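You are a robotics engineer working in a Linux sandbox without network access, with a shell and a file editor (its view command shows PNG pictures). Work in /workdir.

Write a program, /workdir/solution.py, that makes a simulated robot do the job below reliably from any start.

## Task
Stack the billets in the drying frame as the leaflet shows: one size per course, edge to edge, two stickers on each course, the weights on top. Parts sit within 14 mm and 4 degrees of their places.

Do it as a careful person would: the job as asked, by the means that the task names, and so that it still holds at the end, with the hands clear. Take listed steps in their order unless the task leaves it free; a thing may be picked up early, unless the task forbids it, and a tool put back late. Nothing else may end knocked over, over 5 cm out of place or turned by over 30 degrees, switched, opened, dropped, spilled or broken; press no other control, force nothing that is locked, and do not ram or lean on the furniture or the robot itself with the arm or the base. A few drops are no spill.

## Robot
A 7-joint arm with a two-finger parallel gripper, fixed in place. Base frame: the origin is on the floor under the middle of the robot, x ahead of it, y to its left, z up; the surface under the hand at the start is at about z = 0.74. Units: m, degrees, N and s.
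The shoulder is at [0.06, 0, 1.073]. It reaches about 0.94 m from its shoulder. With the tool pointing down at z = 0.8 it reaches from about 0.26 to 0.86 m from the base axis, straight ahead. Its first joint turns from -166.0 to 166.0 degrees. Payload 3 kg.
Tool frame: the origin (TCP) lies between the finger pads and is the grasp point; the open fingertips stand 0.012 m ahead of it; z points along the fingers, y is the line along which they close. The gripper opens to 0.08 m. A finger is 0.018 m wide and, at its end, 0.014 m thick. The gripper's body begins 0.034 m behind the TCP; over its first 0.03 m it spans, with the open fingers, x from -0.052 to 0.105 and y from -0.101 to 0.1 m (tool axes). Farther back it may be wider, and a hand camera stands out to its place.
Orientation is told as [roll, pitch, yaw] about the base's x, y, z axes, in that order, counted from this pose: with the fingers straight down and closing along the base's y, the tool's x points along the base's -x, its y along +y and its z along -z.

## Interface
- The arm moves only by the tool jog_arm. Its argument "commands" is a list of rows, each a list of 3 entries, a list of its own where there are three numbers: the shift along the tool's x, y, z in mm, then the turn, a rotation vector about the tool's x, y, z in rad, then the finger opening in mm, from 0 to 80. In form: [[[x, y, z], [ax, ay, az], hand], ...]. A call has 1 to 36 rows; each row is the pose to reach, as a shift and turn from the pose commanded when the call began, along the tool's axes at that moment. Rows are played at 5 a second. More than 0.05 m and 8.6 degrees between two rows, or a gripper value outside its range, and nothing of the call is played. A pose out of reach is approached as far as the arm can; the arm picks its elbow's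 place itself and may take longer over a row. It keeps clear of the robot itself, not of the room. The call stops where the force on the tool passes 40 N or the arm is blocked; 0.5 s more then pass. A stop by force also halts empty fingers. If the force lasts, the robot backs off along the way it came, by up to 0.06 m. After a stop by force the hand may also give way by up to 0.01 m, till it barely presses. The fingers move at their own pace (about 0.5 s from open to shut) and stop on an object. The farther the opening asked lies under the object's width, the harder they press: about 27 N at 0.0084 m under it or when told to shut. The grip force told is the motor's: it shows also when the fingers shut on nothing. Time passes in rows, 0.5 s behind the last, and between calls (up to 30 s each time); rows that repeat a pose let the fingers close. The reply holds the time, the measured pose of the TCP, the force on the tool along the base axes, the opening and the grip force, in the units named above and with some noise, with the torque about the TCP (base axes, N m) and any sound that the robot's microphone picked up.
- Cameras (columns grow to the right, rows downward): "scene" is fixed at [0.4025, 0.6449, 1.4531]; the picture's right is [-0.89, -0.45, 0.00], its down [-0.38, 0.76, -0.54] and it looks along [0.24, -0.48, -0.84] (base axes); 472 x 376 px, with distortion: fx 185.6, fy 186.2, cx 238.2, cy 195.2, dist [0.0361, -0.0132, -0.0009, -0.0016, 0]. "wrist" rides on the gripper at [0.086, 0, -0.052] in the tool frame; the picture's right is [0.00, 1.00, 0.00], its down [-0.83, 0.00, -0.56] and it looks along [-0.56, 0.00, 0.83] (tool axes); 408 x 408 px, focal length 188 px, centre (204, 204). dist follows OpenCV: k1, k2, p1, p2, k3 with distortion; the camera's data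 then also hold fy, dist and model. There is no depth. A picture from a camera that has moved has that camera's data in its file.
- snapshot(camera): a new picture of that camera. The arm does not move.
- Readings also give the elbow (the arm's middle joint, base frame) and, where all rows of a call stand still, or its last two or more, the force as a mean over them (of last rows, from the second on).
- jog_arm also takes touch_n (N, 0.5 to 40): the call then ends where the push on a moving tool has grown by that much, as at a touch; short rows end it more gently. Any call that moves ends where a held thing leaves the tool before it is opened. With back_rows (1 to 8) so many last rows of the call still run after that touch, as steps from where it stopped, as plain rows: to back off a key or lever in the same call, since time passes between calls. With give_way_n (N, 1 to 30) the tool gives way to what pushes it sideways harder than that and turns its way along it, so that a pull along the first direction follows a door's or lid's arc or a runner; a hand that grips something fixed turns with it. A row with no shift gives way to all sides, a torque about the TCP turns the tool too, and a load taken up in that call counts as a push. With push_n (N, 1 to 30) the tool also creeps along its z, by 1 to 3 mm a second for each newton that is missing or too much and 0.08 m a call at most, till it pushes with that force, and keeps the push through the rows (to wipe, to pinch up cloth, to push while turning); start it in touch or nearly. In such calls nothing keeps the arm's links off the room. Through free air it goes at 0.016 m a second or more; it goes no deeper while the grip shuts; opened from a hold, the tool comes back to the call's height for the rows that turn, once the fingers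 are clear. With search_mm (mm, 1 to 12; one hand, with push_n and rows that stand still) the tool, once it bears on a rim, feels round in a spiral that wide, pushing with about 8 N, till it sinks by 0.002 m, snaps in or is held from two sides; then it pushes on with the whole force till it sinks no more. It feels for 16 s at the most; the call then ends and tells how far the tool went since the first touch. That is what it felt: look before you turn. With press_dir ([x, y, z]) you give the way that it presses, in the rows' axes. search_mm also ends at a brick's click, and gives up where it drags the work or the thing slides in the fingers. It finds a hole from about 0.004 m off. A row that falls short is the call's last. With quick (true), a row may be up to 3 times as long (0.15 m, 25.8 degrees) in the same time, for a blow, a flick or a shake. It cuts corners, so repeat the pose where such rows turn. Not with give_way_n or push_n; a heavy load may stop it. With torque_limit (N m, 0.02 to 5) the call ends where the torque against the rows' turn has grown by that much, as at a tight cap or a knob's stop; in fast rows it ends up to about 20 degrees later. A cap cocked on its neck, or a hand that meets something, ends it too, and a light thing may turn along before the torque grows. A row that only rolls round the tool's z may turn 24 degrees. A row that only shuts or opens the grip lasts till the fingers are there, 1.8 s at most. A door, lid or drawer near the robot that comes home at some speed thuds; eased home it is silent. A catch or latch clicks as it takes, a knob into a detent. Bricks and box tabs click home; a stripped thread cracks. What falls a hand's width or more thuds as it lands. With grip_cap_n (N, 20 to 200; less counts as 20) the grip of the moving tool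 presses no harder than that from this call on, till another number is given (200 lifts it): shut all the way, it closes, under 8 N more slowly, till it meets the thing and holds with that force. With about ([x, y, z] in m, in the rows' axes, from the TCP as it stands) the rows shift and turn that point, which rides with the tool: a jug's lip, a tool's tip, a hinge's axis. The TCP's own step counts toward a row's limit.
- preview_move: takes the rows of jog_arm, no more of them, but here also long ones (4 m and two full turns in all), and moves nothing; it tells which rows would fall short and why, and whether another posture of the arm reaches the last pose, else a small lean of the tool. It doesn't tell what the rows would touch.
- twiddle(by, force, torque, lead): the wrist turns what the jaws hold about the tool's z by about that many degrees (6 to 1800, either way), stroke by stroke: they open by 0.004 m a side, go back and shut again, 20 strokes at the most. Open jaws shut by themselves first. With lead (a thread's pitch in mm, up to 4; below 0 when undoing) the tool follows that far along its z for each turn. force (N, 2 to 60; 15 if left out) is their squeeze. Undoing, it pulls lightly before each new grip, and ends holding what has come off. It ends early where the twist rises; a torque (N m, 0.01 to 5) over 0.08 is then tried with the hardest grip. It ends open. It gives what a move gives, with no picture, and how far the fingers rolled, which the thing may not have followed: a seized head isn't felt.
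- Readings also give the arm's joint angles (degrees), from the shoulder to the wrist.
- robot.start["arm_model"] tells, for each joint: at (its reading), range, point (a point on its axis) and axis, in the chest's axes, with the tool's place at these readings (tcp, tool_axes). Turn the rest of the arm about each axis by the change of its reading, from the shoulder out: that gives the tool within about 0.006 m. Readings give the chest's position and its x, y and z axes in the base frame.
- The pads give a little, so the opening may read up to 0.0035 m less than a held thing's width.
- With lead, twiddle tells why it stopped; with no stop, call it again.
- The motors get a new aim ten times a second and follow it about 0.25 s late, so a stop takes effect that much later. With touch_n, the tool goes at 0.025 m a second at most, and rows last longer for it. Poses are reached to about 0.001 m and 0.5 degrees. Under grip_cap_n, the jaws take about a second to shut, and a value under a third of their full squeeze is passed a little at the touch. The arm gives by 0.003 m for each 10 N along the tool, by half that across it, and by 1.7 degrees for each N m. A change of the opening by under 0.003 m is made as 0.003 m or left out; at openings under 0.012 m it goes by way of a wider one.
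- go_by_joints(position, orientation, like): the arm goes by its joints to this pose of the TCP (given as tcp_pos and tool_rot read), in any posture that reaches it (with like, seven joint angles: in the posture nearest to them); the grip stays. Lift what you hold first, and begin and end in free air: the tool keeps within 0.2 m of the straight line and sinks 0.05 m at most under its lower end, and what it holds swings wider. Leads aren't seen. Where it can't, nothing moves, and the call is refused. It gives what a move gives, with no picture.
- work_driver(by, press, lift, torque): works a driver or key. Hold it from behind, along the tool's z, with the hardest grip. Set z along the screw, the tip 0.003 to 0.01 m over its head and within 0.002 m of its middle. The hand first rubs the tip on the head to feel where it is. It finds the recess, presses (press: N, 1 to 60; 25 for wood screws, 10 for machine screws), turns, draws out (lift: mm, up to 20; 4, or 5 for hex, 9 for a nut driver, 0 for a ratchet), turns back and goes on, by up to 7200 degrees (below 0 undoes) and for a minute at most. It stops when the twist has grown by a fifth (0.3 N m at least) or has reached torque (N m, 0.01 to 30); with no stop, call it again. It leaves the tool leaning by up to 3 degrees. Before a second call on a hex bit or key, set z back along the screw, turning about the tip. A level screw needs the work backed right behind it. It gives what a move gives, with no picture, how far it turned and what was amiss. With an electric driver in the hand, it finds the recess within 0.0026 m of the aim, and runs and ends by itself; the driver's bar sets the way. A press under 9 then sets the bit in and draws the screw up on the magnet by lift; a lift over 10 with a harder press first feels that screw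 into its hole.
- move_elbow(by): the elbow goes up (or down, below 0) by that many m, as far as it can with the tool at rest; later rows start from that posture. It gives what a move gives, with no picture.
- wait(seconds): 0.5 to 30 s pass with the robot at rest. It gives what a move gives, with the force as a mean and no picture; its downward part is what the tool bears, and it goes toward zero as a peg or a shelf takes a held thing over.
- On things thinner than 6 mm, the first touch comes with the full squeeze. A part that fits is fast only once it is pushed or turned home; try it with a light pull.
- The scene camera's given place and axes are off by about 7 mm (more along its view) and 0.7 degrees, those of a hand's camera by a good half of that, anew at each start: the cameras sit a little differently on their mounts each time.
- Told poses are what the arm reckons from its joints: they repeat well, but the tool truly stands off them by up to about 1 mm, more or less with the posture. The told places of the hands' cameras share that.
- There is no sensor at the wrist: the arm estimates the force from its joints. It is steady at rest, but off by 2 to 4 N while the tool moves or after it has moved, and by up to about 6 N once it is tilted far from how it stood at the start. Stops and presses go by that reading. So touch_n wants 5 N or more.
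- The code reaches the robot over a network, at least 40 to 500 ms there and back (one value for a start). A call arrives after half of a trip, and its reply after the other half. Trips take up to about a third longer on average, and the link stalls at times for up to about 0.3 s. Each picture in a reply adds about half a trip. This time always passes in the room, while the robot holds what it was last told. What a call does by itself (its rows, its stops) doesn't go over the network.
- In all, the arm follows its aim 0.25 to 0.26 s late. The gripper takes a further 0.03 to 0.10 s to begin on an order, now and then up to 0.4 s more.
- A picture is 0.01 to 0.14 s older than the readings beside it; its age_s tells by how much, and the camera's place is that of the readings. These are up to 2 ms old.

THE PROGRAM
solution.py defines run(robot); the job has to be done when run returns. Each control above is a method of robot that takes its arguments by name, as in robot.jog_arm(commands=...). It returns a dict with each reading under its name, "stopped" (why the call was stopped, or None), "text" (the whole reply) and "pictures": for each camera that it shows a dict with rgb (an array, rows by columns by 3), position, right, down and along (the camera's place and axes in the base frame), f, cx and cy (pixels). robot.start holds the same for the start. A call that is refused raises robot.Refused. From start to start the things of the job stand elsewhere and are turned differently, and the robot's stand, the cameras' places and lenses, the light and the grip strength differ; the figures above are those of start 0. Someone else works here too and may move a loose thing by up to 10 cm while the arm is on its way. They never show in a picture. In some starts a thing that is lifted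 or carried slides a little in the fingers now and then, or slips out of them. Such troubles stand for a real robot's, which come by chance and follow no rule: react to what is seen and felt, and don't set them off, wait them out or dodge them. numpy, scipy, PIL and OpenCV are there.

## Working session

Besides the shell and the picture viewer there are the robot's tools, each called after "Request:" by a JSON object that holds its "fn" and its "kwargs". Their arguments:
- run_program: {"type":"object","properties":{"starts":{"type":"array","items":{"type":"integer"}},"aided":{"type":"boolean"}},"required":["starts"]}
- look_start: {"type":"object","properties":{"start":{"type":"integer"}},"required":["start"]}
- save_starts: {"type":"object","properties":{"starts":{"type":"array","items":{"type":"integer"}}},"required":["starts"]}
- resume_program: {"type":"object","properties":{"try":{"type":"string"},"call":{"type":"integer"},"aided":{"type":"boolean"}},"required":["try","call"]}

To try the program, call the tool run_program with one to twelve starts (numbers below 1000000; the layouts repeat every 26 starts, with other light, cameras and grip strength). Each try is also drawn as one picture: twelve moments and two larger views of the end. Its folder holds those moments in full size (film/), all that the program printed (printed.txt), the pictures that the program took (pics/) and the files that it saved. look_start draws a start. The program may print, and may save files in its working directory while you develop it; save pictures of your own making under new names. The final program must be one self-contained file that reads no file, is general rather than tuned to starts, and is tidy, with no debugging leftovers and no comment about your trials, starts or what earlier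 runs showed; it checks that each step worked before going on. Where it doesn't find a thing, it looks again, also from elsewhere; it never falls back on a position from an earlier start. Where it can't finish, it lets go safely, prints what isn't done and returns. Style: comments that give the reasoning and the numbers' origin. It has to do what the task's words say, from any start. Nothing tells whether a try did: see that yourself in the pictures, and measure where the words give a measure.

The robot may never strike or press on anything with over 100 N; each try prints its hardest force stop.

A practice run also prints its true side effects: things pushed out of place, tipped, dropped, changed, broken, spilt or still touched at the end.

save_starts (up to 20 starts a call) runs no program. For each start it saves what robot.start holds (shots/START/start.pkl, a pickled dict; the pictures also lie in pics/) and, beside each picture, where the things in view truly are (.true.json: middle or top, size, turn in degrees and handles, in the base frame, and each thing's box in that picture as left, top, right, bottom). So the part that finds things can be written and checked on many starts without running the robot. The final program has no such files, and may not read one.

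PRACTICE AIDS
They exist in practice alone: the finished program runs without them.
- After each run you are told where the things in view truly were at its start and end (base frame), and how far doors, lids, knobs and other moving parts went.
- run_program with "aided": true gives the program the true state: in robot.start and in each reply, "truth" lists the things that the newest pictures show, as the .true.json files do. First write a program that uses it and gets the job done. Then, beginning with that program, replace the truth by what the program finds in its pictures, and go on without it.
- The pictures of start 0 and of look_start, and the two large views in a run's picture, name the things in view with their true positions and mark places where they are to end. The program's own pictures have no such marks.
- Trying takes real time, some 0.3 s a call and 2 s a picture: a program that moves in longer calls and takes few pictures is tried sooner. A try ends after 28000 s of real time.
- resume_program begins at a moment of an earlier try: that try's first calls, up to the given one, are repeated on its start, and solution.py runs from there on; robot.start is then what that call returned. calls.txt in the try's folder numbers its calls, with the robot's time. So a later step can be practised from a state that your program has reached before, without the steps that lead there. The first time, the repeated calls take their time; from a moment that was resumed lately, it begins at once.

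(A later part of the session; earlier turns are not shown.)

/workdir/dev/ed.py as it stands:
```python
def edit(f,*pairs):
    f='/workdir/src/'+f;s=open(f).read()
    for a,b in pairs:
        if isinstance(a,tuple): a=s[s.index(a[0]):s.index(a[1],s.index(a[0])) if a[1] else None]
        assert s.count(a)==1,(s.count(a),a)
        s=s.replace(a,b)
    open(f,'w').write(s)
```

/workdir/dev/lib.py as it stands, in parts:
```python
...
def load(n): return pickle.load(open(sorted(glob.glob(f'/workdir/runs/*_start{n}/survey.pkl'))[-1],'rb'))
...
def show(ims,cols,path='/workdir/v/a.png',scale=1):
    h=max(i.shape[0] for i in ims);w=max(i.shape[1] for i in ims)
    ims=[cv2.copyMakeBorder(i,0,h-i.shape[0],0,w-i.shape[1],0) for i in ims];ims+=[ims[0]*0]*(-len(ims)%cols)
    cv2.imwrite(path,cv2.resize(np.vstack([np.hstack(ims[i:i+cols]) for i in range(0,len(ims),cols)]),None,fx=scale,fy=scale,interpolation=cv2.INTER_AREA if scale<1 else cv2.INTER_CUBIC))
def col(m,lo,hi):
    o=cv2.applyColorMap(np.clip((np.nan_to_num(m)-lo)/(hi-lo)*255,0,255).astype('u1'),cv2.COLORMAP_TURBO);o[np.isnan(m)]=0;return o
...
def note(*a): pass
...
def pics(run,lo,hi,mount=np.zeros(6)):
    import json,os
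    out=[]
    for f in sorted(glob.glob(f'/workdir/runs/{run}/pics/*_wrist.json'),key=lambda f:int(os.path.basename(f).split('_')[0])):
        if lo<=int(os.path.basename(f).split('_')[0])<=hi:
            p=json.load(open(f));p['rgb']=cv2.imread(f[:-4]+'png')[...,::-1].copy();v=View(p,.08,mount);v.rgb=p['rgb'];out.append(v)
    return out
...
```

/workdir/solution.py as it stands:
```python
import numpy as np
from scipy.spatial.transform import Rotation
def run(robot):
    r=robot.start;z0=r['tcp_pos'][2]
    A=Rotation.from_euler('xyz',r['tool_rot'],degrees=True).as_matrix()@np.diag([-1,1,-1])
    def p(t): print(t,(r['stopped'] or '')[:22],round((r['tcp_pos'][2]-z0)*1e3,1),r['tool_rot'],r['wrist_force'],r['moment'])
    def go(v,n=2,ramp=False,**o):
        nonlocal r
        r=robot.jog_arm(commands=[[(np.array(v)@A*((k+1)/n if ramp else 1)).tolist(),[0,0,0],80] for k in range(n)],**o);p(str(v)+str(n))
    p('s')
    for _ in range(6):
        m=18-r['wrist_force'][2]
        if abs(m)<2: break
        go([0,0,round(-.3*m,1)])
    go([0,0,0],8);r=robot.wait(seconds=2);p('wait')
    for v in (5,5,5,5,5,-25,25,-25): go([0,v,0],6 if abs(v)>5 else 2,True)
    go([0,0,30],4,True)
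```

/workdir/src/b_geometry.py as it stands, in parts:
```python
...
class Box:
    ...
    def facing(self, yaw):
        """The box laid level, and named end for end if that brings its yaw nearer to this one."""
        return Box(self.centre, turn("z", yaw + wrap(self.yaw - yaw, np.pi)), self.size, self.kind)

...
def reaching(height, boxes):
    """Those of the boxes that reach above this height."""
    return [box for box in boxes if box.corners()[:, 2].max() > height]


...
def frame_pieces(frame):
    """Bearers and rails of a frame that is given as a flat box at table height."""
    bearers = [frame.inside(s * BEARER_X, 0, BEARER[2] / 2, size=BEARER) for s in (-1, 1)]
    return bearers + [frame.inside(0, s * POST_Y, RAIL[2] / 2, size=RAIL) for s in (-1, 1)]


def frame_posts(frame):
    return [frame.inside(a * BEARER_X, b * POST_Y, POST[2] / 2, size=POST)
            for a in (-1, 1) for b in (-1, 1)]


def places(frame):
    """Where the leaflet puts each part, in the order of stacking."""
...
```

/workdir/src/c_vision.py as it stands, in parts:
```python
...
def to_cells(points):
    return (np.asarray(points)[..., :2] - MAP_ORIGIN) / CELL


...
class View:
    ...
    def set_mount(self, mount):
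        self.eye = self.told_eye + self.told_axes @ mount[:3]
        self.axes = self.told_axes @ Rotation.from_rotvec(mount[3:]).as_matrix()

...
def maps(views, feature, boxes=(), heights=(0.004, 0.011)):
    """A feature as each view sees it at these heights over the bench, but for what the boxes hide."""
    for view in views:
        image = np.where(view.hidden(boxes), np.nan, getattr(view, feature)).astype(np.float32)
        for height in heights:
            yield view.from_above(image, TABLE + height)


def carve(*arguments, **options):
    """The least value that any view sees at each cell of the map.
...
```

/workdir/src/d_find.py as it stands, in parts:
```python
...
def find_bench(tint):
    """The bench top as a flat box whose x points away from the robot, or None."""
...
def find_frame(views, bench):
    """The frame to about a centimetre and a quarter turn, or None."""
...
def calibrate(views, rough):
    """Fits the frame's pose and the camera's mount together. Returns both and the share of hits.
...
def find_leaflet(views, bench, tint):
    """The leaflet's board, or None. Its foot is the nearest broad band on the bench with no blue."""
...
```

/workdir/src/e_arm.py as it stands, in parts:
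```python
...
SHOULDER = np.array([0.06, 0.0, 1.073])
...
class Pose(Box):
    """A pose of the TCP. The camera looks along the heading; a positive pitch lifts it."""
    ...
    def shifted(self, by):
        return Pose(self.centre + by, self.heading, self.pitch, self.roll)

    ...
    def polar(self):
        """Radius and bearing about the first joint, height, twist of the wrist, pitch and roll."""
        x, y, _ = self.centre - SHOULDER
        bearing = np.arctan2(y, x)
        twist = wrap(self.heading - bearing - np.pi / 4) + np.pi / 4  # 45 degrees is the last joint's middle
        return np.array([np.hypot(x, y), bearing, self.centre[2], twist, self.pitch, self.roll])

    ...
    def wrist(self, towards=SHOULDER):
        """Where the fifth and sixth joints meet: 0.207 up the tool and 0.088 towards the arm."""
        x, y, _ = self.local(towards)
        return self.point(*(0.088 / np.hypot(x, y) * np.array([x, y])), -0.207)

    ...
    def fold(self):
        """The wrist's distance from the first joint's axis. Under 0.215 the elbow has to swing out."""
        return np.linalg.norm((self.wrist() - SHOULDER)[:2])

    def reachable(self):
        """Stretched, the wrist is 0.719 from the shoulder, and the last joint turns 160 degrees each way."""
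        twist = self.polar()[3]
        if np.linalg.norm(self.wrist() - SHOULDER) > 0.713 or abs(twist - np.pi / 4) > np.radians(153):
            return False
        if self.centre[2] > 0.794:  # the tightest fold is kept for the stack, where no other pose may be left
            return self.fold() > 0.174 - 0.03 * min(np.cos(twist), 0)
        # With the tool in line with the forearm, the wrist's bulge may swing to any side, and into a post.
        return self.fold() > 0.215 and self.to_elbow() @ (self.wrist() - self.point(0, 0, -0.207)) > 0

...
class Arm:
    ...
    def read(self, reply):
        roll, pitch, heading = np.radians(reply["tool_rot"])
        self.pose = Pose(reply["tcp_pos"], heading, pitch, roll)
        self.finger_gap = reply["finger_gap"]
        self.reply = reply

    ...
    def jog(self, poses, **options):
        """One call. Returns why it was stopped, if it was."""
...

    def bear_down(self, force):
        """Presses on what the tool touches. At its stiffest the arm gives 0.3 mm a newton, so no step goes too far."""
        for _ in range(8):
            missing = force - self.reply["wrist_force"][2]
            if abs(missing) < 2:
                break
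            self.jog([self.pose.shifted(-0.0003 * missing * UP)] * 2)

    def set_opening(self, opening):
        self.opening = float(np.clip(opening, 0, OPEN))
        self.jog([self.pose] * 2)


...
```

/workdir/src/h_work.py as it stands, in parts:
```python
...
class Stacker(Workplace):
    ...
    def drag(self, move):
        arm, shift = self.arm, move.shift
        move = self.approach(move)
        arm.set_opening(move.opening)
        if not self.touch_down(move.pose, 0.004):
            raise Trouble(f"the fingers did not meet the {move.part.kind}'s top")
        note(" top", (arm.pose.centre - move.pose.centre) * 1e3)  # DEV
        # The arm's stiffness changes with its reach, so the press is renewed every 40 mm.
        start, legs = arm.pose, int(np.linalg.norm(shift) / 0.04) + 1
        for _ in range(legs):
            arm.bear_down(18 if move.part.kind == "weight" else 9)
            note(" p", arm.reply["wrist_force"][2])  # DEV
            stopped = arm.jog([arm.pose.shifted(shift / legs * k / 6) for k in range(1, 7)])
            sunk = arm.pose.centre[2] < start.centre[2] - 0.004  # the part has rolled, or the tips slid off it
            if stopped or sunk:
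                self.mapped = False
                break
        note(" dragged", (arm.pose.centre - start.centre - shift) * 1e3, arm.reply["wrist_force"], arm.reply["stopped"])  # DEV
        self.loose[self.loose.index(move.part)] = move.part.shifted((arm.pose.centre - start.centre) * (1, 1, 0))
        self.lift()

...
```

```bash
cd /workdir && cat > /tmp/e3.py <<'EOF'
exec(open('/workdir/dev/ed.py').read())
edit('e_arm.py',
(('    def bear_down(self, force):','    def set_opening'),'''    def bear_down(self, force, depth):
        """Presses on what the tool touches. Takes and returns how deep under it the arm aims.

        The arm gives by 0.3 mm a newton, but stretched out it takes seconds to build that up.
        So the aim goes 10 mm deep at most, which keeps the press under the 40 N of a force stop.
        """
        for _ in range(5):
            step = min(0.0003 * (force - self.reply["wrist_force"][2]), 0.01 - depth)
            if abs(step) < 0.0006:
                break
            self.jog([self.pose.shifted(-step * UP)] * 2)
            depth += step
        return depth

'''))
edit('h_work.py',
('start, legs = arm.pose, int(np.linalg.norm(shift) / 0.04) + 1','start, depth, legs = arm.pose, 0, int(np.linalg.norm(shift) / 0.04) + 1'),
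('            arm.bear_down(18 if move.part.kind == "weight" else 9)','            depth = arm.bear_down(18 if move.part.kind == "weight" else 9, depth)'),
('note(" p", arm.reply["wrist_force"][2])','note(" p", arm.reply["wrist_force"][2], depth * 1e3)'))
EOF
python /tmp/e3.py; cat > /tmp/p.py <<'EOF'
exec(open('/workdir/dev/lib.py').read())
for c,h,p in (((.286,-.017,.905),79.3,30),((.2845,-.022,.9075),79.4,38),((.286,-.012,.903),79.4,22)):
    q=Pose(c,np.radians(h),np.radians(p));print(p,round(q.fold(),4),round(np.linalg.norm(q.wrist()-SHOULDER),4),np.degrees(q.polar()[3]).round(),q.reachable())
R=[]
for f in glob.glob('/workdir/runs/0[34]*/post.txt'):
    for l in open(f):
        v=list(map(float,l.split()))
        if len(v)==17 and v[3]<.93:
            q=Pose(v[1:4],*np.radians([v[6],v[5],v[4]]))
            if q.fold()<.2 and abs(v[3]-.905)<.012 and v[5]>18: R.append((round(q.fold(),3),f.split('/')[-2],round(v[3],3),round(v[5]),round(np.degrees(q.polar()[3])),round(v[9])))
seen=set()
for r in sorted(R):
    if (r[1],r[3]) not in seen: seen.add((r[1],r[3]));print(r)
EOF
python /tmp/p.py | head -30
```

```text
30 0.1746 0.1771 84.0 True
38 0.1864 0.1878 85.0 True
22 0.1621 0.1657 82.0 False
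(np.float64(0.187), '043_start123', 0.907, 38, 85, -39)
```

```bash
cd /workdir && cat > /tmp/p.py <<'EOF'
exec(open('/workdir/dev/lib.py').read())
R=[]
for f in glob.glob('/workdir/runs/0[234]*/post.txt'):
    for l in open(f):
        v=list(map(float,l.split()))
        if len(v)==17 and v[3]<.95:
            q=Pose(v[1:4],*np.radians([v[6],v[5],v[4]]))
            if q.fold()<.195: R.append((float(round(q.fold(),3)),f.split('/')[-2],round(v[3],2),round(v[5]),round(np.degrees(q.polar()[3])),round(v[9])))
seen=set()
for r in sorted(R):
    if (r[1],round(r[3]/4),round(r[4]/20)) not in seen: seen.add((r[1],round(r[3]/4),round(r[4]/20)));print(r)
EOF
python /tmp/p.py | head -24; cat dev/sim.py | cut -c1-200
```

```text
(0.175, '043_start123', 0.92, 30, 83, -56)
(0.187, '043_start123', 0.91, 38, 85, -39)
exec(open('/workdir/dev/lib.py').read())
from multiprocessing import Pool
AB={'square billet':'Q','narrow billet':'N','wide billet':'W','sticker':'s','weight':'G'}
def landing_of(w): return w.landing()
def sim(a):
    n,seed=a;rng=np.random.default_rng(seed*100+n)
    w=world(n,Stacker);w.stack=[];log='';t0=time.time();tmax=0;left=3 if seed else 0
    if w.frame.axes[:,1]@(w.bench.axes[:,0])<0: w.frame=flat(*w.frame.centre[:2],w.frame.yaw+np.pi)
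    for it in range(45):
        if len(w.stack)==20: break
        t=time.time();m=Planner(w).next_move(landing_of(w),[]);tmax=max(tmax,time.time()-t)
        if m is None: break
        if left and rng.random()<.15:
            for _ in range(50):
                q=Box.lying(*(m.part.centre+direction(rng.random()*6.3)*rng.uniform(.04,.1))[:2],m.part.yaw+rng.normal()*.1,m.part.size,m.part.kind)
                if w.holds(q) and gap([q],[o for o in w.loose if o is not m.part]+w.fixtures()+w.stack)>0 and np.hypot(*(q.centre-SHOULDER)[:2])<.88:
                    w.loose[w.loose.index(m.part)]=q;log+='!';left-=1;break
            continue
        w.loose.remove(m.part)
        if m.action=='stack':
            w.stack.append(m.goal);log+=AB[m.part.kind]
            def push(parts,shift):
                global PL
                if np.linalg.norm(shift)<.002: return
                ms=list(pushes(parts[0],shift,w.room()+frame_posts(w.frame)))
                PL+='NOPUSH' if not ms else '^%.0f'%(max(x.pose.fold() for x in ms)*1e3) if max(x.pose.fold() for x in ms)<.215 else ''
                w.stack=[p.shifted(shift) if p in parts else p for p in w.stack]
            global PL;PL='';w.push=push;w.inspect_course=lambda k:None;w.settle();log+=PL;del w.push,w.inspect_course
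        else: w.loose.append(m.goal);log+=' %s%s '%({'drag':'d','carry':'c'}[m.action],AB[m.part.kind])+('' if m.action=="carry" else '%d/%d '%(1e3*np.linalg.norm(m.goal.centre-m.part.centre),np.degre
    ok=len(w.stack)==20
    return ok,'%d/%d %s %s (%.0fs max %.0f)'%(n,seed,'ok' if ok else 'FAIL',log.replace('  ',' '),time.time()-t0,tmax),sketch(w,[(b,(0,0,255)) for b in w.stack],S=260,title='%d/%d'%a),w
if __name__=='__main__':
    seeds=eval(sys.argv[1]);ns=eval(sys.argv[2]) if len(sys.argv)>2 else range(26);bad=[]
    with Pool(2) as p:
        for ok,s,im,w in p.imap(sim,[(n,k) for k in seeds for n in ns]):
            if not ok or len(seeds)==1: print(s,flush=True)
            if not ok: bad.append(im);pickle.dump(w,open('/tmp/fail%s.pkl'%s.split()[0].replace('/','_'),'wb'))
    print(len(bad),'failed')
    if bad: show(bad[:12],4)
```

```bash
cd /workdir && sed -i 's/return self.fold() > 0.174 - 0.03 \* min/return self.fold() > 0.18 - 0.03 * min/' src/e_arm.py && (OMP_NUM_THREADS=1 python dev/sim.py "[0]" "[19,18,8,7]" > /tmp/sim.txt 2>&1; cut -c1-200 /tmp/sim.txt) && cat > /tmp/p.py <<'EOF'
exec(open('/workdir/dev/lib.py').read())
V=pics('042_start117',1,62)
print(len(V))
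bench=find_bench(carve(V[:24],'tint'));rough=find_frame(V[:8],bench)
near=[v for v in V[:12] if np.linalg.norm((v.eye-rough.centre)[:2])<.33]
frame,mount,h=calibrate(near,rough);frame=frame.facing(bench.yaw-np.pi/2);print(frame.centre,np.degrees(frame.yaw),h)
for v in V: v.set_mount(mount)
leaf=find_leaflet(V[:24],bench,carve(V[:24],'tint'))
pickle.dump([(b.centre,b.axes,b.size,b.kind) for b in (bench,frame,leaf)]+[mount],open('/tmp/w117.pkl','wb'))
import os
N=sorted(int(os.path.basename(f).split('_')[0]) for f in glob.glob('runs/042_start117/pics/*_wrist.json'));N=[n for n in N if n>560];print(N[4],N[28:36])
EOF
python /tmp/p.py
```

```text
19/0 ok  cQ cN QQQQQssNNNNssWW dW 30/25 WssG dG 54/12 G (64s max 9)
18/0 ok QQ cN dW 30/12 Q cW QQ^208ssNNNN^208ssWWW^208s ds 55/12 sGG (25s max 5)
8/0 ok Q cG Q dG 54/12 cG QQQssNNN dN 55/12 NssWW cG dW 30/25 WssGG (52s max 7)
7/0 ok QQ cN cW QQQssNNNNs ds 105/-28 sWWW ds 30/-12 s ds 80/25 sG dG 55/12 G (37s max 6)
0 failed
23
[0.36234891 0.30965562 0.74      ] -38.834346121072635 0.9342372881355933
595 [647, 649, 651, 653, 656, 660, 668, 687]
```

```bash
cd /workdir && cat > dev/t46.py <<'EOF'
exec(open('/workdir/dev/lib.py').read())
*B,mount=pickle.load(open('/tmp/w117.pkl','rb'));bench,frame,leaf=[Box(*b) for b in B]
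V=pics('042_start117',595,660,mount);print(len(V))
def grain(v,s0=.7,s1=3):
    g=np.log(sum(v.colours)+30);d=cv2.GaussianBlur(g,(0,0),s0)-cv2.GaussianBlur(g,(0,0),s1)
    return d/np.sqrt(cv2.GaussianBlur(d*d,(0,0),s1)+.01**2)
for v in V: v.grain=grain(v)
stack=places(frame)[:13];solids=frame_posts(frame)+frame_pieces(frame)+stack
c=to_cells(frame.centre).astype(int);roi=np.s_[c[1]-130:c[1]+130,c[0]-130:c[0]+130]
t0=time.time();H=np.arange(0,.2,.003);S=[]
for h in H:
    s=q=n=0
    for laid in maps(V,'grain',reaching(TABLE+h+.006,solids),[h]):
        laid=laid[roi];ok=np.isfinite(laid);laid=np.nan_to_num(laid);s=s+laid;q=q+laid*laid;n=n+ok
    n=n.astype('f4');num=(s*s-q)/np.maximum(n-1,1);den=q+.3*(1+n*.3)
    S.append(cv2.GaussianBlur(num,(0,0),2.5)/cv2.GaussianBlur(den,(0,0),2.5))
S=np.array(S);print(time.time()-t0);np.save('/tmp/S.npy',S)
hm=H[S.argmax(0)];conf=S.max(0)
show([col(np.where(conf>.2,hm,np.nan),0,.2),col(np.where(conf>.2,hm,np.nan),.09,.16),col(conf,0,1)],3,scale=1.7)
EOF
python dev/t46.py
```

```text
30Traceback (most recent call last):
  File "/workdir/dev/t46.py", line 13, in <module>
    for laid in maps(V,'grain',reaching(TABLE+h+.006,solids),[h]):
                ~~~~^^^^^^^^^^^^^^^^^^^^^^^^^^^^^^^^^^^^^^^^^^^^^
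  File "/workdir/src/c_vision.py", line 113, in maps
    yield view.from_above(image, TABLE + height)
          ~~~~~~~~~~~~~~~^^^^^^^^^^^^^^^^^^^^^^^
  File "/workdir/src/c_vision.py", line 103, in from_above
    cv2.circle(near, tuple(int(v) for v in to_cells(self.eye)), radius, 1, -1)
    ~~~~~~~~~~^^^^^^^^^^^^^^^^^^^^^^^^^^^^^^^^^^^^^^^^^^^^^^^^^^^^^^^^^^^^^^^^
cv2.error: OpenCV(4.12.0) /io/opencv/modules/imgproc/src/drawing.cpp:1912: error: (-215:Assertion failed) radius >= 0 && thickness <= MAX_THICKNESS && 0 <= shift && shift <= XY_SHIFT in function 'circle'
```

View /workdir/v/a.png

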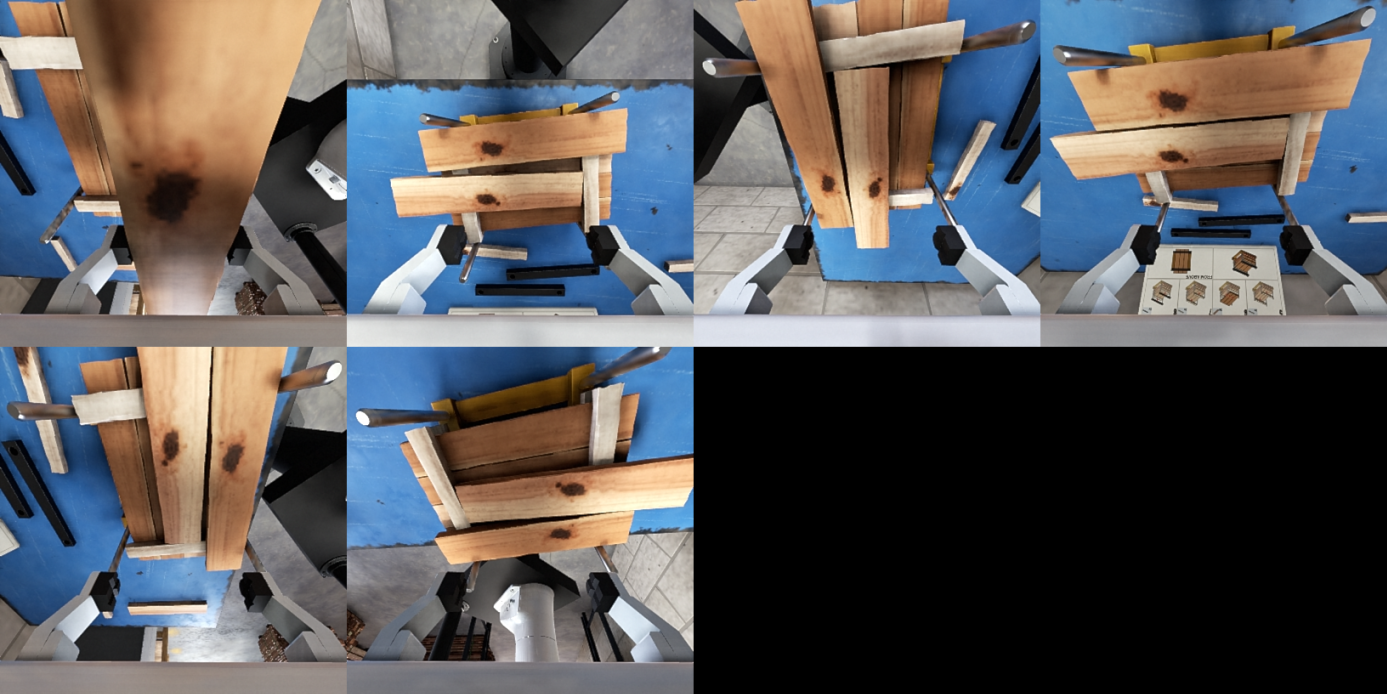

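```bash
cd /workdir && python dev/build.py && wc -l solution.py src/*.py && ls runs 2>/dev/null | tail -5; ls
```

```text
unused ['run']
undefined set()
1792 lines
  1791 solution.py
    45 src/a_head.py
   162 src/b_geometry.py
   215 src/c_vision.py
   320 src/d_find.py
   245 src/e_arm.py
   180 src/f_bench.py
   278 src/g_plan.py
   373 src/h_work.py
  3609 total
043_start123
043_start124
044_start114
045_start114
046_start114
dev
pics
runs
shots
solution.py
src
start0
v
```

```bash
cd /workdir && cat src/a_head.py src/b_geometry.py src/c_vision.py
```

```text
"""Stacks the billets, stickers and weights in the drying frame.

The wrist camera maps the bench. Every grip, push and set-down is checked against a box model of
the hand and of the room before it is made, and by touch or by a picture afterwards.
Lengths are in m and angles in rad unless a name or comment says otherwise.
"""
import contextlib
import functools
import itertools
from collections import Counter
from typing import NamedTuple

import cv2
import numpy as np
from scipy.optimize import least_squares
from scipy.spatial.transform import Rotation

# ---------------------------------------------------------------------------------- the job

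TABLE = 0.74
# Length, width and height of the parts, as measured on the bench.
SIZES = {
    "square billet": (0.280, 0.035, 0.030),
    "narrow billet": (0.280, 0.044, 0.024),
    "wide billet": (0.280, 0.058, 0.018),
    "sticker": (0.192, 0.025, 0.016),
    "weight": (0.244, 0.025, 0.014),
}
BILLETS = [kind for kind in SIZES if kind.endswith("billet")]
# The leaflet's steps, from the bottom up.
LAYERS = [("square billet", 5), ("sticker", 2), ("narrow billet", 4), ("sticker", 2),
          ("wide billet", 3), ("sticker", 2), ("weight", 2)]

# The frame's x runs along the billets. Two bearers lie across it, joined by two low rails, and
# a post stands on each end of each bearer. Stickers and weights lie right above the bearers.
BEARER_X, POST_Y = 0.100, 0.106
BEARER = (0.030, 0.250, 0.030)
RAIL = (0.170, 0.030, 0.015)
POST = (0.012, 0.012, 0.180)
HOLE = 0.015  # a weight has a hole this wide for each of two posts

# Bench top (depth, width) and leaflet board (height, width), which leans back from the robot.
BENCH = (0.80, 1.35)
LEAFLET = (0.30, 0.42)
LEAFLET_LEAN = np.radians(30)

# --------------------------------------------------------------------------------- geometry

UP = np.array([0.0, 0.0, 1.0])
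SIGNS = np.array(list(itertools.product((-1.0, 1.0), repeat=3)))
PAIRS = np.triu_indices(7, 1)


def turn(axis, angle):
    """The matrix of a turn about "x", "y" or "z"."""
    i, j = {"x": (1, 2), "y": (2, 0), "z": (0, 1)}[axis]
    matrix = np.eye(3)
    matrix[i, i] = matrix[j, j] = np.cos(angle)
    matrix[j, i], matrix[i, j] = np.sin(angle), -np.sin(angle)
    return matrix


def direction(heading):
    return np.array([np.cos(heading), np.sin(heading), 0.0])


def unit(vector):
    return vector / np.linalg.norm(vector)


def cross(a, b):
    """As numpy's, at a fifth of its cost on small arrays."""
    return a[..., [1, 2, 0]] * b[..., [2, 0, 1]] - a[..., [2, 0, 1]] * b[..., [1, 2, 0]]


def wrap(angle, period=2 * np.pi):
    return (angle + period / 2) % period - period / 2


class Box:
    """An oriented box. A part's x runs along its length, y across it and z up."""

    def __init__(self, centre, axes, size, kind=None):
        self.centre = np.array(centre, float)
        self.axes = axes
        self.size = np.array(size, float)
        self.kind = kind
        self.edges = (axes * (self.size / 2 + 1e-5)).T

    @classmethod
    def lying(cls, x, y, yaw, size, kind=None, floor=TABLE):
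        return cls((x, y, floor + size[2] / 2), turn("z", yaw), size, kind)

    @property
    def yaw(self):
        return np.arctan2(self.axes[1, 0], self.axes[0, 0])

    @property
    def top(self):
        return self.centre[2] + self.size[2] / 2

    @property
    def on_side(self):
        """Each part is wider than high when it lies as it should."""
        return self.size[2] > self.size[1]

    @property
    def propped(self):
        """Whether the part lies on something other than the bench."""
        return self.centre[2] > TABLE + self.size[2] / 2 + 0.001

    def point(self, *local):
        return self.centre + self.axes @ local

    def local(self, points):
        return (points - self.centre) @ self.axes

    def at(self, shares):
        """Points that are given in half sizes from the middle."""
        return self.centre + (shares * self.size / 2) @ self.axes.T

    def corners(self):
        return self.at(SIGNS)

    def grown(self, by):
        return Box(self.centre, self.axes, self.size + 2 * np.asarray(by), self.kind)

    def shifted(self, by):
        return Box(self.centre + by, self.axes, self.size, self.kind)

    def facing(self, yaw):
        """The box laid level, and named end for end if that brings its yaw nearer to this one."""
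        return Box(self.centre, turn("z", yaw + wrap(self.yaw - yaw, np.pi)), self.size, self.kind)

    def along_with(self, old, new):
        """The box that stands to the new box as this one stands to the old."""
        return Box(new.point(*old.local(self.centre)), new.axes @ old.axes.T @ self.axes, self.size, self.kind)

    def inside(self, *local, size, kind=None):
        """A box with the same axes, placed by this box's coordinates."""
        return Box(self.point(*local), self.axes, size, kind)


def gaps(these, those, sweep=(0, 0, 0)):
    """For each of those boxes the least gap to these, while these move by `sweep`; 0.05 at most.

    Two boxes are apart if they are apart along the cross product of some two of their edges.
    """
    least = np.full(len(those), 0.05)
    if not these or not those:
        return least
    half_sweep = np.asarray(sweep, float) / 2
    centres, edges = [[np.array([read(box) for box in boxes]) for boxes in (these, those)]
                      for read in (lambda box: box.centre, lambda box: box.edges)]
    apart = centres[0][:, None] + half_sweep - centres[1]
    extent = abs(edges[0]).sum(1)[:, None] + abs(edges[1]).sum(1) + abs(half_sweep)
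    a, b = np.nonzero((abs(apart) - extent).max(2) < 0.05)
    if not len(a):
        return least
    spans = np.concatenate([edges[0][a], edges[1][b], np.tile(half_sweep, (len(a), 1, 1))], axis=1)
    normals = cross(spans[:, PAIRS[0]], spans[:, PAIRS[1]])
    lengths = np.linalg.norm(normals, axis=2, keepdims=True)
    normals /= np.maximum(lengths, 1e-14)
    along = abs(normals @ apart[a, b][..., None])[..., 0] - abs(normals @ spans.transpose(0, 2, 1)).sum(2)
    np.minimum.at(least, b, np.where(lengths[..., 0] > 1e-14, along, -np.inf).max(1))
    return least


def gap(these, those, sweep=(0, 0, 0)):
    return gaps(these, those, sweep).min(initial=0.05)


def reaching(height, boxes):
    """Those of the boxes that reach above this height."""
    return [box for box in boxes if box.corners()[:, 2].max() > height]


def moved(old, new):
    """How far a frame's posts have shifted between two of its poses."""
    return max(np.linalg.norm(a.centre - b.centre) for a, b in zip(frame_posts(old), frame_posts(new)))


def frame_pieces(frame):
    """Bearers and rails of a frame that is given as a flat box at table height."""
    bearers = [frame.inside(s * BEARER_X, 0, BEARER[2] / 2, size=BEARER) for s in (-1, 1)]
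    return bearers + [frame.inside(0, s * POST_Y, RAIL[2] / 2, size=RAIL) for s in (-1, 1)]


def frame_posts(frame):
    return [frame.inside(a * BEARER_X, b * POST_Y, POST[2] / 2, size=POST)
            for a in (-1, 1) for b in (-1, 1)]


def places(frame):
    """Where the leaflet puts each part, in the order of stacking."""
    boxes, floor = [], TABLE + BEARER[2]
    for kind, count in LAYERS:
        size = SIZES[kind]
        for k in np.arange(count) - (count - 1) / 2:
            x, y, yaw = (0, k * size[1], 0) if kind in BILLETS else (2 * k * BEARER_X, 0, np.pi / 2)
            boxes.append(Box.lying(*frame.point(x, y, 0)[:2], frame.yaw + yaw, size, kind, floor))
        floor += size[2]
    return boxes


def flat(x, y, yaw, size=(0, 0)):
    return Box((x, y, TABLE), turn("z", yaw), (*size, 0))

# ----------------------------------------------------------------------------------- vision

# The wrist camera's nominal place and axes (right, down, along) in the tool frame.
CAMERA_AT = np.array([0.086, 0.0, -0.0515])
CAMERA_AXES = np.array([[0, -0.8269, -0.5623], [1, 0, 0], [0, -0.5623, 0.8269]])

BLUE = -24  # the bench's tint is -35 to -50, that of all else over -15

# Maps of the bench: 2 mm cells, rows along the base's y and columns along its x.
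CELL = 0.002
MAP_ORIGIN = np.array([-0.5, -1.2])
MAP_SHAPE = (1200, 900)


def to_cells(points):
    return (np.asarray(points)[..., :2] - MAP_ORIGIN) / CELL


def from_cells(cells):
    return np.asarray(cells) * CELL + MAP_ORIGIN


def fill(image, points, value=1):
    """Fills the convex hull of the points, which are given to a fraction of a pixel."""
    hull = cv2.convexHull(np.round(np.clip(points, -30000, 30000) * 8).astype(np.int32))
    cv2.fillConvexPoly(image, hull, value, shift=3)


def footprints(boxes):
    image = np.zeros(MAP_SHAPE, np.uint8)
    for box in boxes:
        fill(image, to_cells(box.corners()))
    return image > 0


def sample(image, pixels, outside):
    grid = pixels.reshape(len(pixels), -1, 2).astype(np.float32)
    values = cv2.remap(image, grid, None, cv2.INTER_LINEAR, borderValue=outside)
    return values.reshape(pixels.shape[:-1])


class View:
    """One wrist picture. `mount` corrects the camera's told place and axes, in its own axes."""

    def __init__(self, picture, opening, mount):
        red, green, blue = picture["rgb"].astype(np.float32).transpose(2, 0, 1)
        # Everything on the bench is warmer than its blue top. The difference gives the sharpest
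        # edges; the ratio is the same in shade and in light.
        self.warmth = red - blue
        self.tint = cv2.GaussianBlur(100 * (red - blue) / (red + blue + 40), (0, 0), 0.5)
        self.yellow = 100 * (2 * green - red - blue) / (red + green + blue + 60)
        # Red against the bench's own blue: about 1 on wood and 0.2 on steel.
        self.light = np.minimum(red / np.percentile(blue[self.tint <= np.percentile(self.tint, 15)], 50), 1)
        # On wood or on the frame, a weight shows by being dark and of no colour.
        self.dark = -np.maximum(red, blue) - abs(red - blue)
        self.steel = ((self.light < 0.55) & (self.tint > BLUE) & (self.tint < 8)).astype(np.float32)
        self.colours = [red, green, blue]
        self.focal = picture["f"]
        self.middle = np.array([picture["cx"], picture["cy"]]) - 0.5
        self.told_eye = np.array(picture["position"])
        told = np.column_stack([picture["right"], picture["down"], picture["along"]])
        self.told_axes = Rotation.from_matrix(told).as_matrix()
        axes = self.told_axes @ CAMERA_AXES.T
        self.tool = Box(self.told_eye - axes @ CAMERA_AT, axes, (0, 0, 0))
        self.opening = opening
        self.set_mount(mount)

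    def set_mount(self, mount):
        self.eye = self.told_eye + self.told_axes @ mount[:3]
        self.axes = self.told_axes @ Rotation.from_rotvec(mount[3:]).as_matrix()

    def project(self, points):
        local = (points - self.eye) @ self.axes
        return local[..., :2] / np.maximum(local[..., 2:], 1e-3) * self.focal + self.middle

    def hidden(self, boxes=()):
        """Pixels that the hand or one of the boxes covers."""
        half = self.opening / 2
        hand = [self.tool.inside(0, 0, -0.043, size=(0.066, 0.2, 0.022))]
        for side in (-1, 1):
            hand.append(self.tool.inside(0, side * (half + 0.007), 0, size=(0.03, 0.026, 0.036)))
            hand.append(self.tool.inside(0, side * (half + 0.018), -0.022, size=(0.03, 0.03, 0.036)))
        image = np.zeros(self.tint.shape, np.uint8)
        for box in [*hand, *boxes]:
            # A box that reaches behind the camera is cut off 10 mm before it.
            corners = box.corners()
            depth = (corners - self.eye) @ self.axes[:, 2:] - 0.01
            if depth.max() > 0:
                a, b = np.nonzero((depth > 0) & (depth.T <= 0))
                cuts = (corners[b] * depth[a] - corners[a] * depth[b]) / (depth[a] - depth[b])
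                fill(image, self.project(np.vstack([corners[depth[:, 0] > 0], cuts])))
        return image

    def from_above(self, image, height):
        """The image laid on the map at this height; NaN where it is seen too flatly or not at all."""
        lens = np.array([[self.focal, 0, self.middle[0]], [0, self.focal, self.middle[1]], [0, 0, 1]])
        plane = np.column_stack([(CELL, 0, 0), (0, CELL, 0), (*MAP_ORIGIN, height) - self.eye])
        laid = cv2.warpPerspective(image, lens @ self.axes.T @ plane, MAP_SHAPE[::-1],
                                   flags=cv2.INTER_LINEAR | cv2.WARP_INVERSE_MAP, borderValue=np.nan)
        near = np.zeros(MAP_SHAPE, np.uint8)
        radius = int(1.5 * (self.eye[2] - height) / CELL)
        cv2.circle(near, tuple(int(v) for v in to_cells(self.eye)), radius, 1, -1)
        laid[near == 0] = np.nan
        return laid


def maps(views, feature, boxes=(), heights=(0.004, 0.011)):
    """A feature as each view sees it at these heights over the bench, but for what the boxes hide."""
    for view in views:
        image = np.where(view.hidden(boxes), np.nan, getattr(view, feature)).astype(np.float32)
        for height in heights:
            yield view.from_above(image, TABLE + height)


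def carve(*arguments, **options):
    """The least value that any view sees at each cell of the map.

    A part hides the blue behind it in some views only, so the least tint leaves its footprint.
    Two heights within the thinnest part trim both its near and its far side.
    """
    return functools.reduce(np.fmin, maps(*arguments, **options))


def blend(*arguments, **options):
    """The mean over the views at each cell of the map: it evens out glare and the arm's shadow."""
    total = count = 0
    for laid in maps(*arguments, **options):
        total, count = total + np.nan_to_num(laid), count + np.isfinite(laid)
    return (total / np.maximum(count, 1)).astype(np.float32)


def outline(box, eye):
    """Points 8 mm apart on the edges that bound the box as the eye sees it, with their axes.

    The points are given in half sizes of the box.
    """
    seen = box.local(eye) / (box.size / 2)
    points, along = [], []
    for k in range(3):
        i, j = (k + 1) % 3, (k + 2) % 3
        steps = np.linspace(-1, 1, 2 * max(int(box.size[k] / 0.008), 2) + 1)[1::2]
        for a, b in itertools.product((-1, 1), repeat=2):
            if (a * seen[i] > 1) != (b * seen[j] > 1):
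                edge = np.empty((len(steps), 3))
                edge[:, i], edge[:, j], edge[:, k] = a, b, steps
                points.append(edge)
                along += [k] * len(steps)
    return np.vstack(points), np.array(along)


def find_edges(view, box, others, reach, feature="warmth"):
    """Seeks the step down in a feature within `reach` pixels of the box's outline.

    Returns, for each outline point in plain view: its place on the box, the pixel of the step,
    the outward normal and whether there is a step at all.
    """
    local, along = outline(box, view.eye)
    points = box.at(local)
    pixels = view.project(points)
    tangent = view.project(points + 1e-3 * box.axes.T[along]) - pixels
    tangent /= np.linalg.norm(tangent, axis=1, keepdims=True) + 1e-9
    normal = tangent[:, ::-1] * (1, -1)
    inward = view.project(box.at(local * np.eye(3)[along]))
    normal *= np.sign(((pixels - inward) * normal).sum(1))[:, None]

    def across(steps):
        return pixels[:, None] + np.asarray(steps)[:, None] * normal[:, None]

    steps = np.arange(-reach - 1, reach + 1.01, 0.5)
    profile = np.mean([sample(getattr(view, feature), across(steps) + k * tangent[:, None], np.nan)
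                       for k in (-1.5, 0, 1.5)], axis=0)
    covered = sample(view.hidden(others).astype(np.float32), across([-2, 0, 2, 3.5]), 1).max(1)
    plain = (covered < 0.1) & np.isfinite(profile).all(1) & ((points - view.eye) @ view.axes[:, 2] > 0.02)
    drop = np.nan_to_num(profile[:, :-4] - profile[:, 4:])
    best = np.clip(drop.argmax(1), 1, drop.shape[1] - 2)
    before, peak, after = (drop[np.arange(len(best)), best + d] for d in (-1, 0, 1))
    offset = steps[best + 2] + 0.25 * (before - after) / np.minimum(before - 2 * peak + after, -1e-6)
    offset += 0.4  # the shade at a thing's foot puts the step this far inside its true outline
    # 5 grey levels stand out of the grain; scratches and shadows dim the blue by less than a fifth.
    blue = -np.nan_to_num(profile[np.arange(len(best)), best + 4])
    found = (peak > np.maximum(5, 0.2 * blue)) & (peak >= before) & (peak >= after)
    return local[plain], (pixels + offset[:, None] * normal)[plain], normal[plain], found[plain]


def fit_edges(views, build, start, others, reaches, feature="warmth"):
    """Adjusts the numbers from which `build` makes boxes till their outlines lie on the edges.

    Returns the numbers and, for each outline point in plain view, its miss in pixels and whether
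    it lies on an end.
    """
    numbers = np.array(start, float)
    for reach in reaches:
        boxes = build(numbers)
        edges = [(view, i, *find_edges(view, box, boxes[:i] + boxes[i + 1:] + others, reach, feature))
                 for view in views for i, box in enumerate(boxes)]
        found = np.concatenate([edge[5] for edge in edges])
        ends = np.concatenate([abs(edge[2][:, 0]) == 1 for edge in edges])
        if found.sum() < 12:
            return numbers, np.full(len(found), np.inf), ends

        def misses(trial):
            boxes = build(trial)
            return np.concatenate([
                ((view.project(boxes[i].at(local)) - pixels) * normal).sum(1)
                for view, i, local, pixels, normal, _ in edges])

        # The weak pull towards the start holds what the edges in view leave open.
        numbers = least_squares(lambda trial: np.r_[misses(trial)[found], 20 * (trial - start)], numbers,
                                loss="cauchy", f_scale=max(reach / 5, 1.2), x_scale=1e-3, max_nfev=15).x
    return numbers, np.where(found, abs(misses(numbers)), np.inf), ends


def hit_share(misses, within=2):
    return np.sum(misses < within) / max(len(misses), 1)
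```

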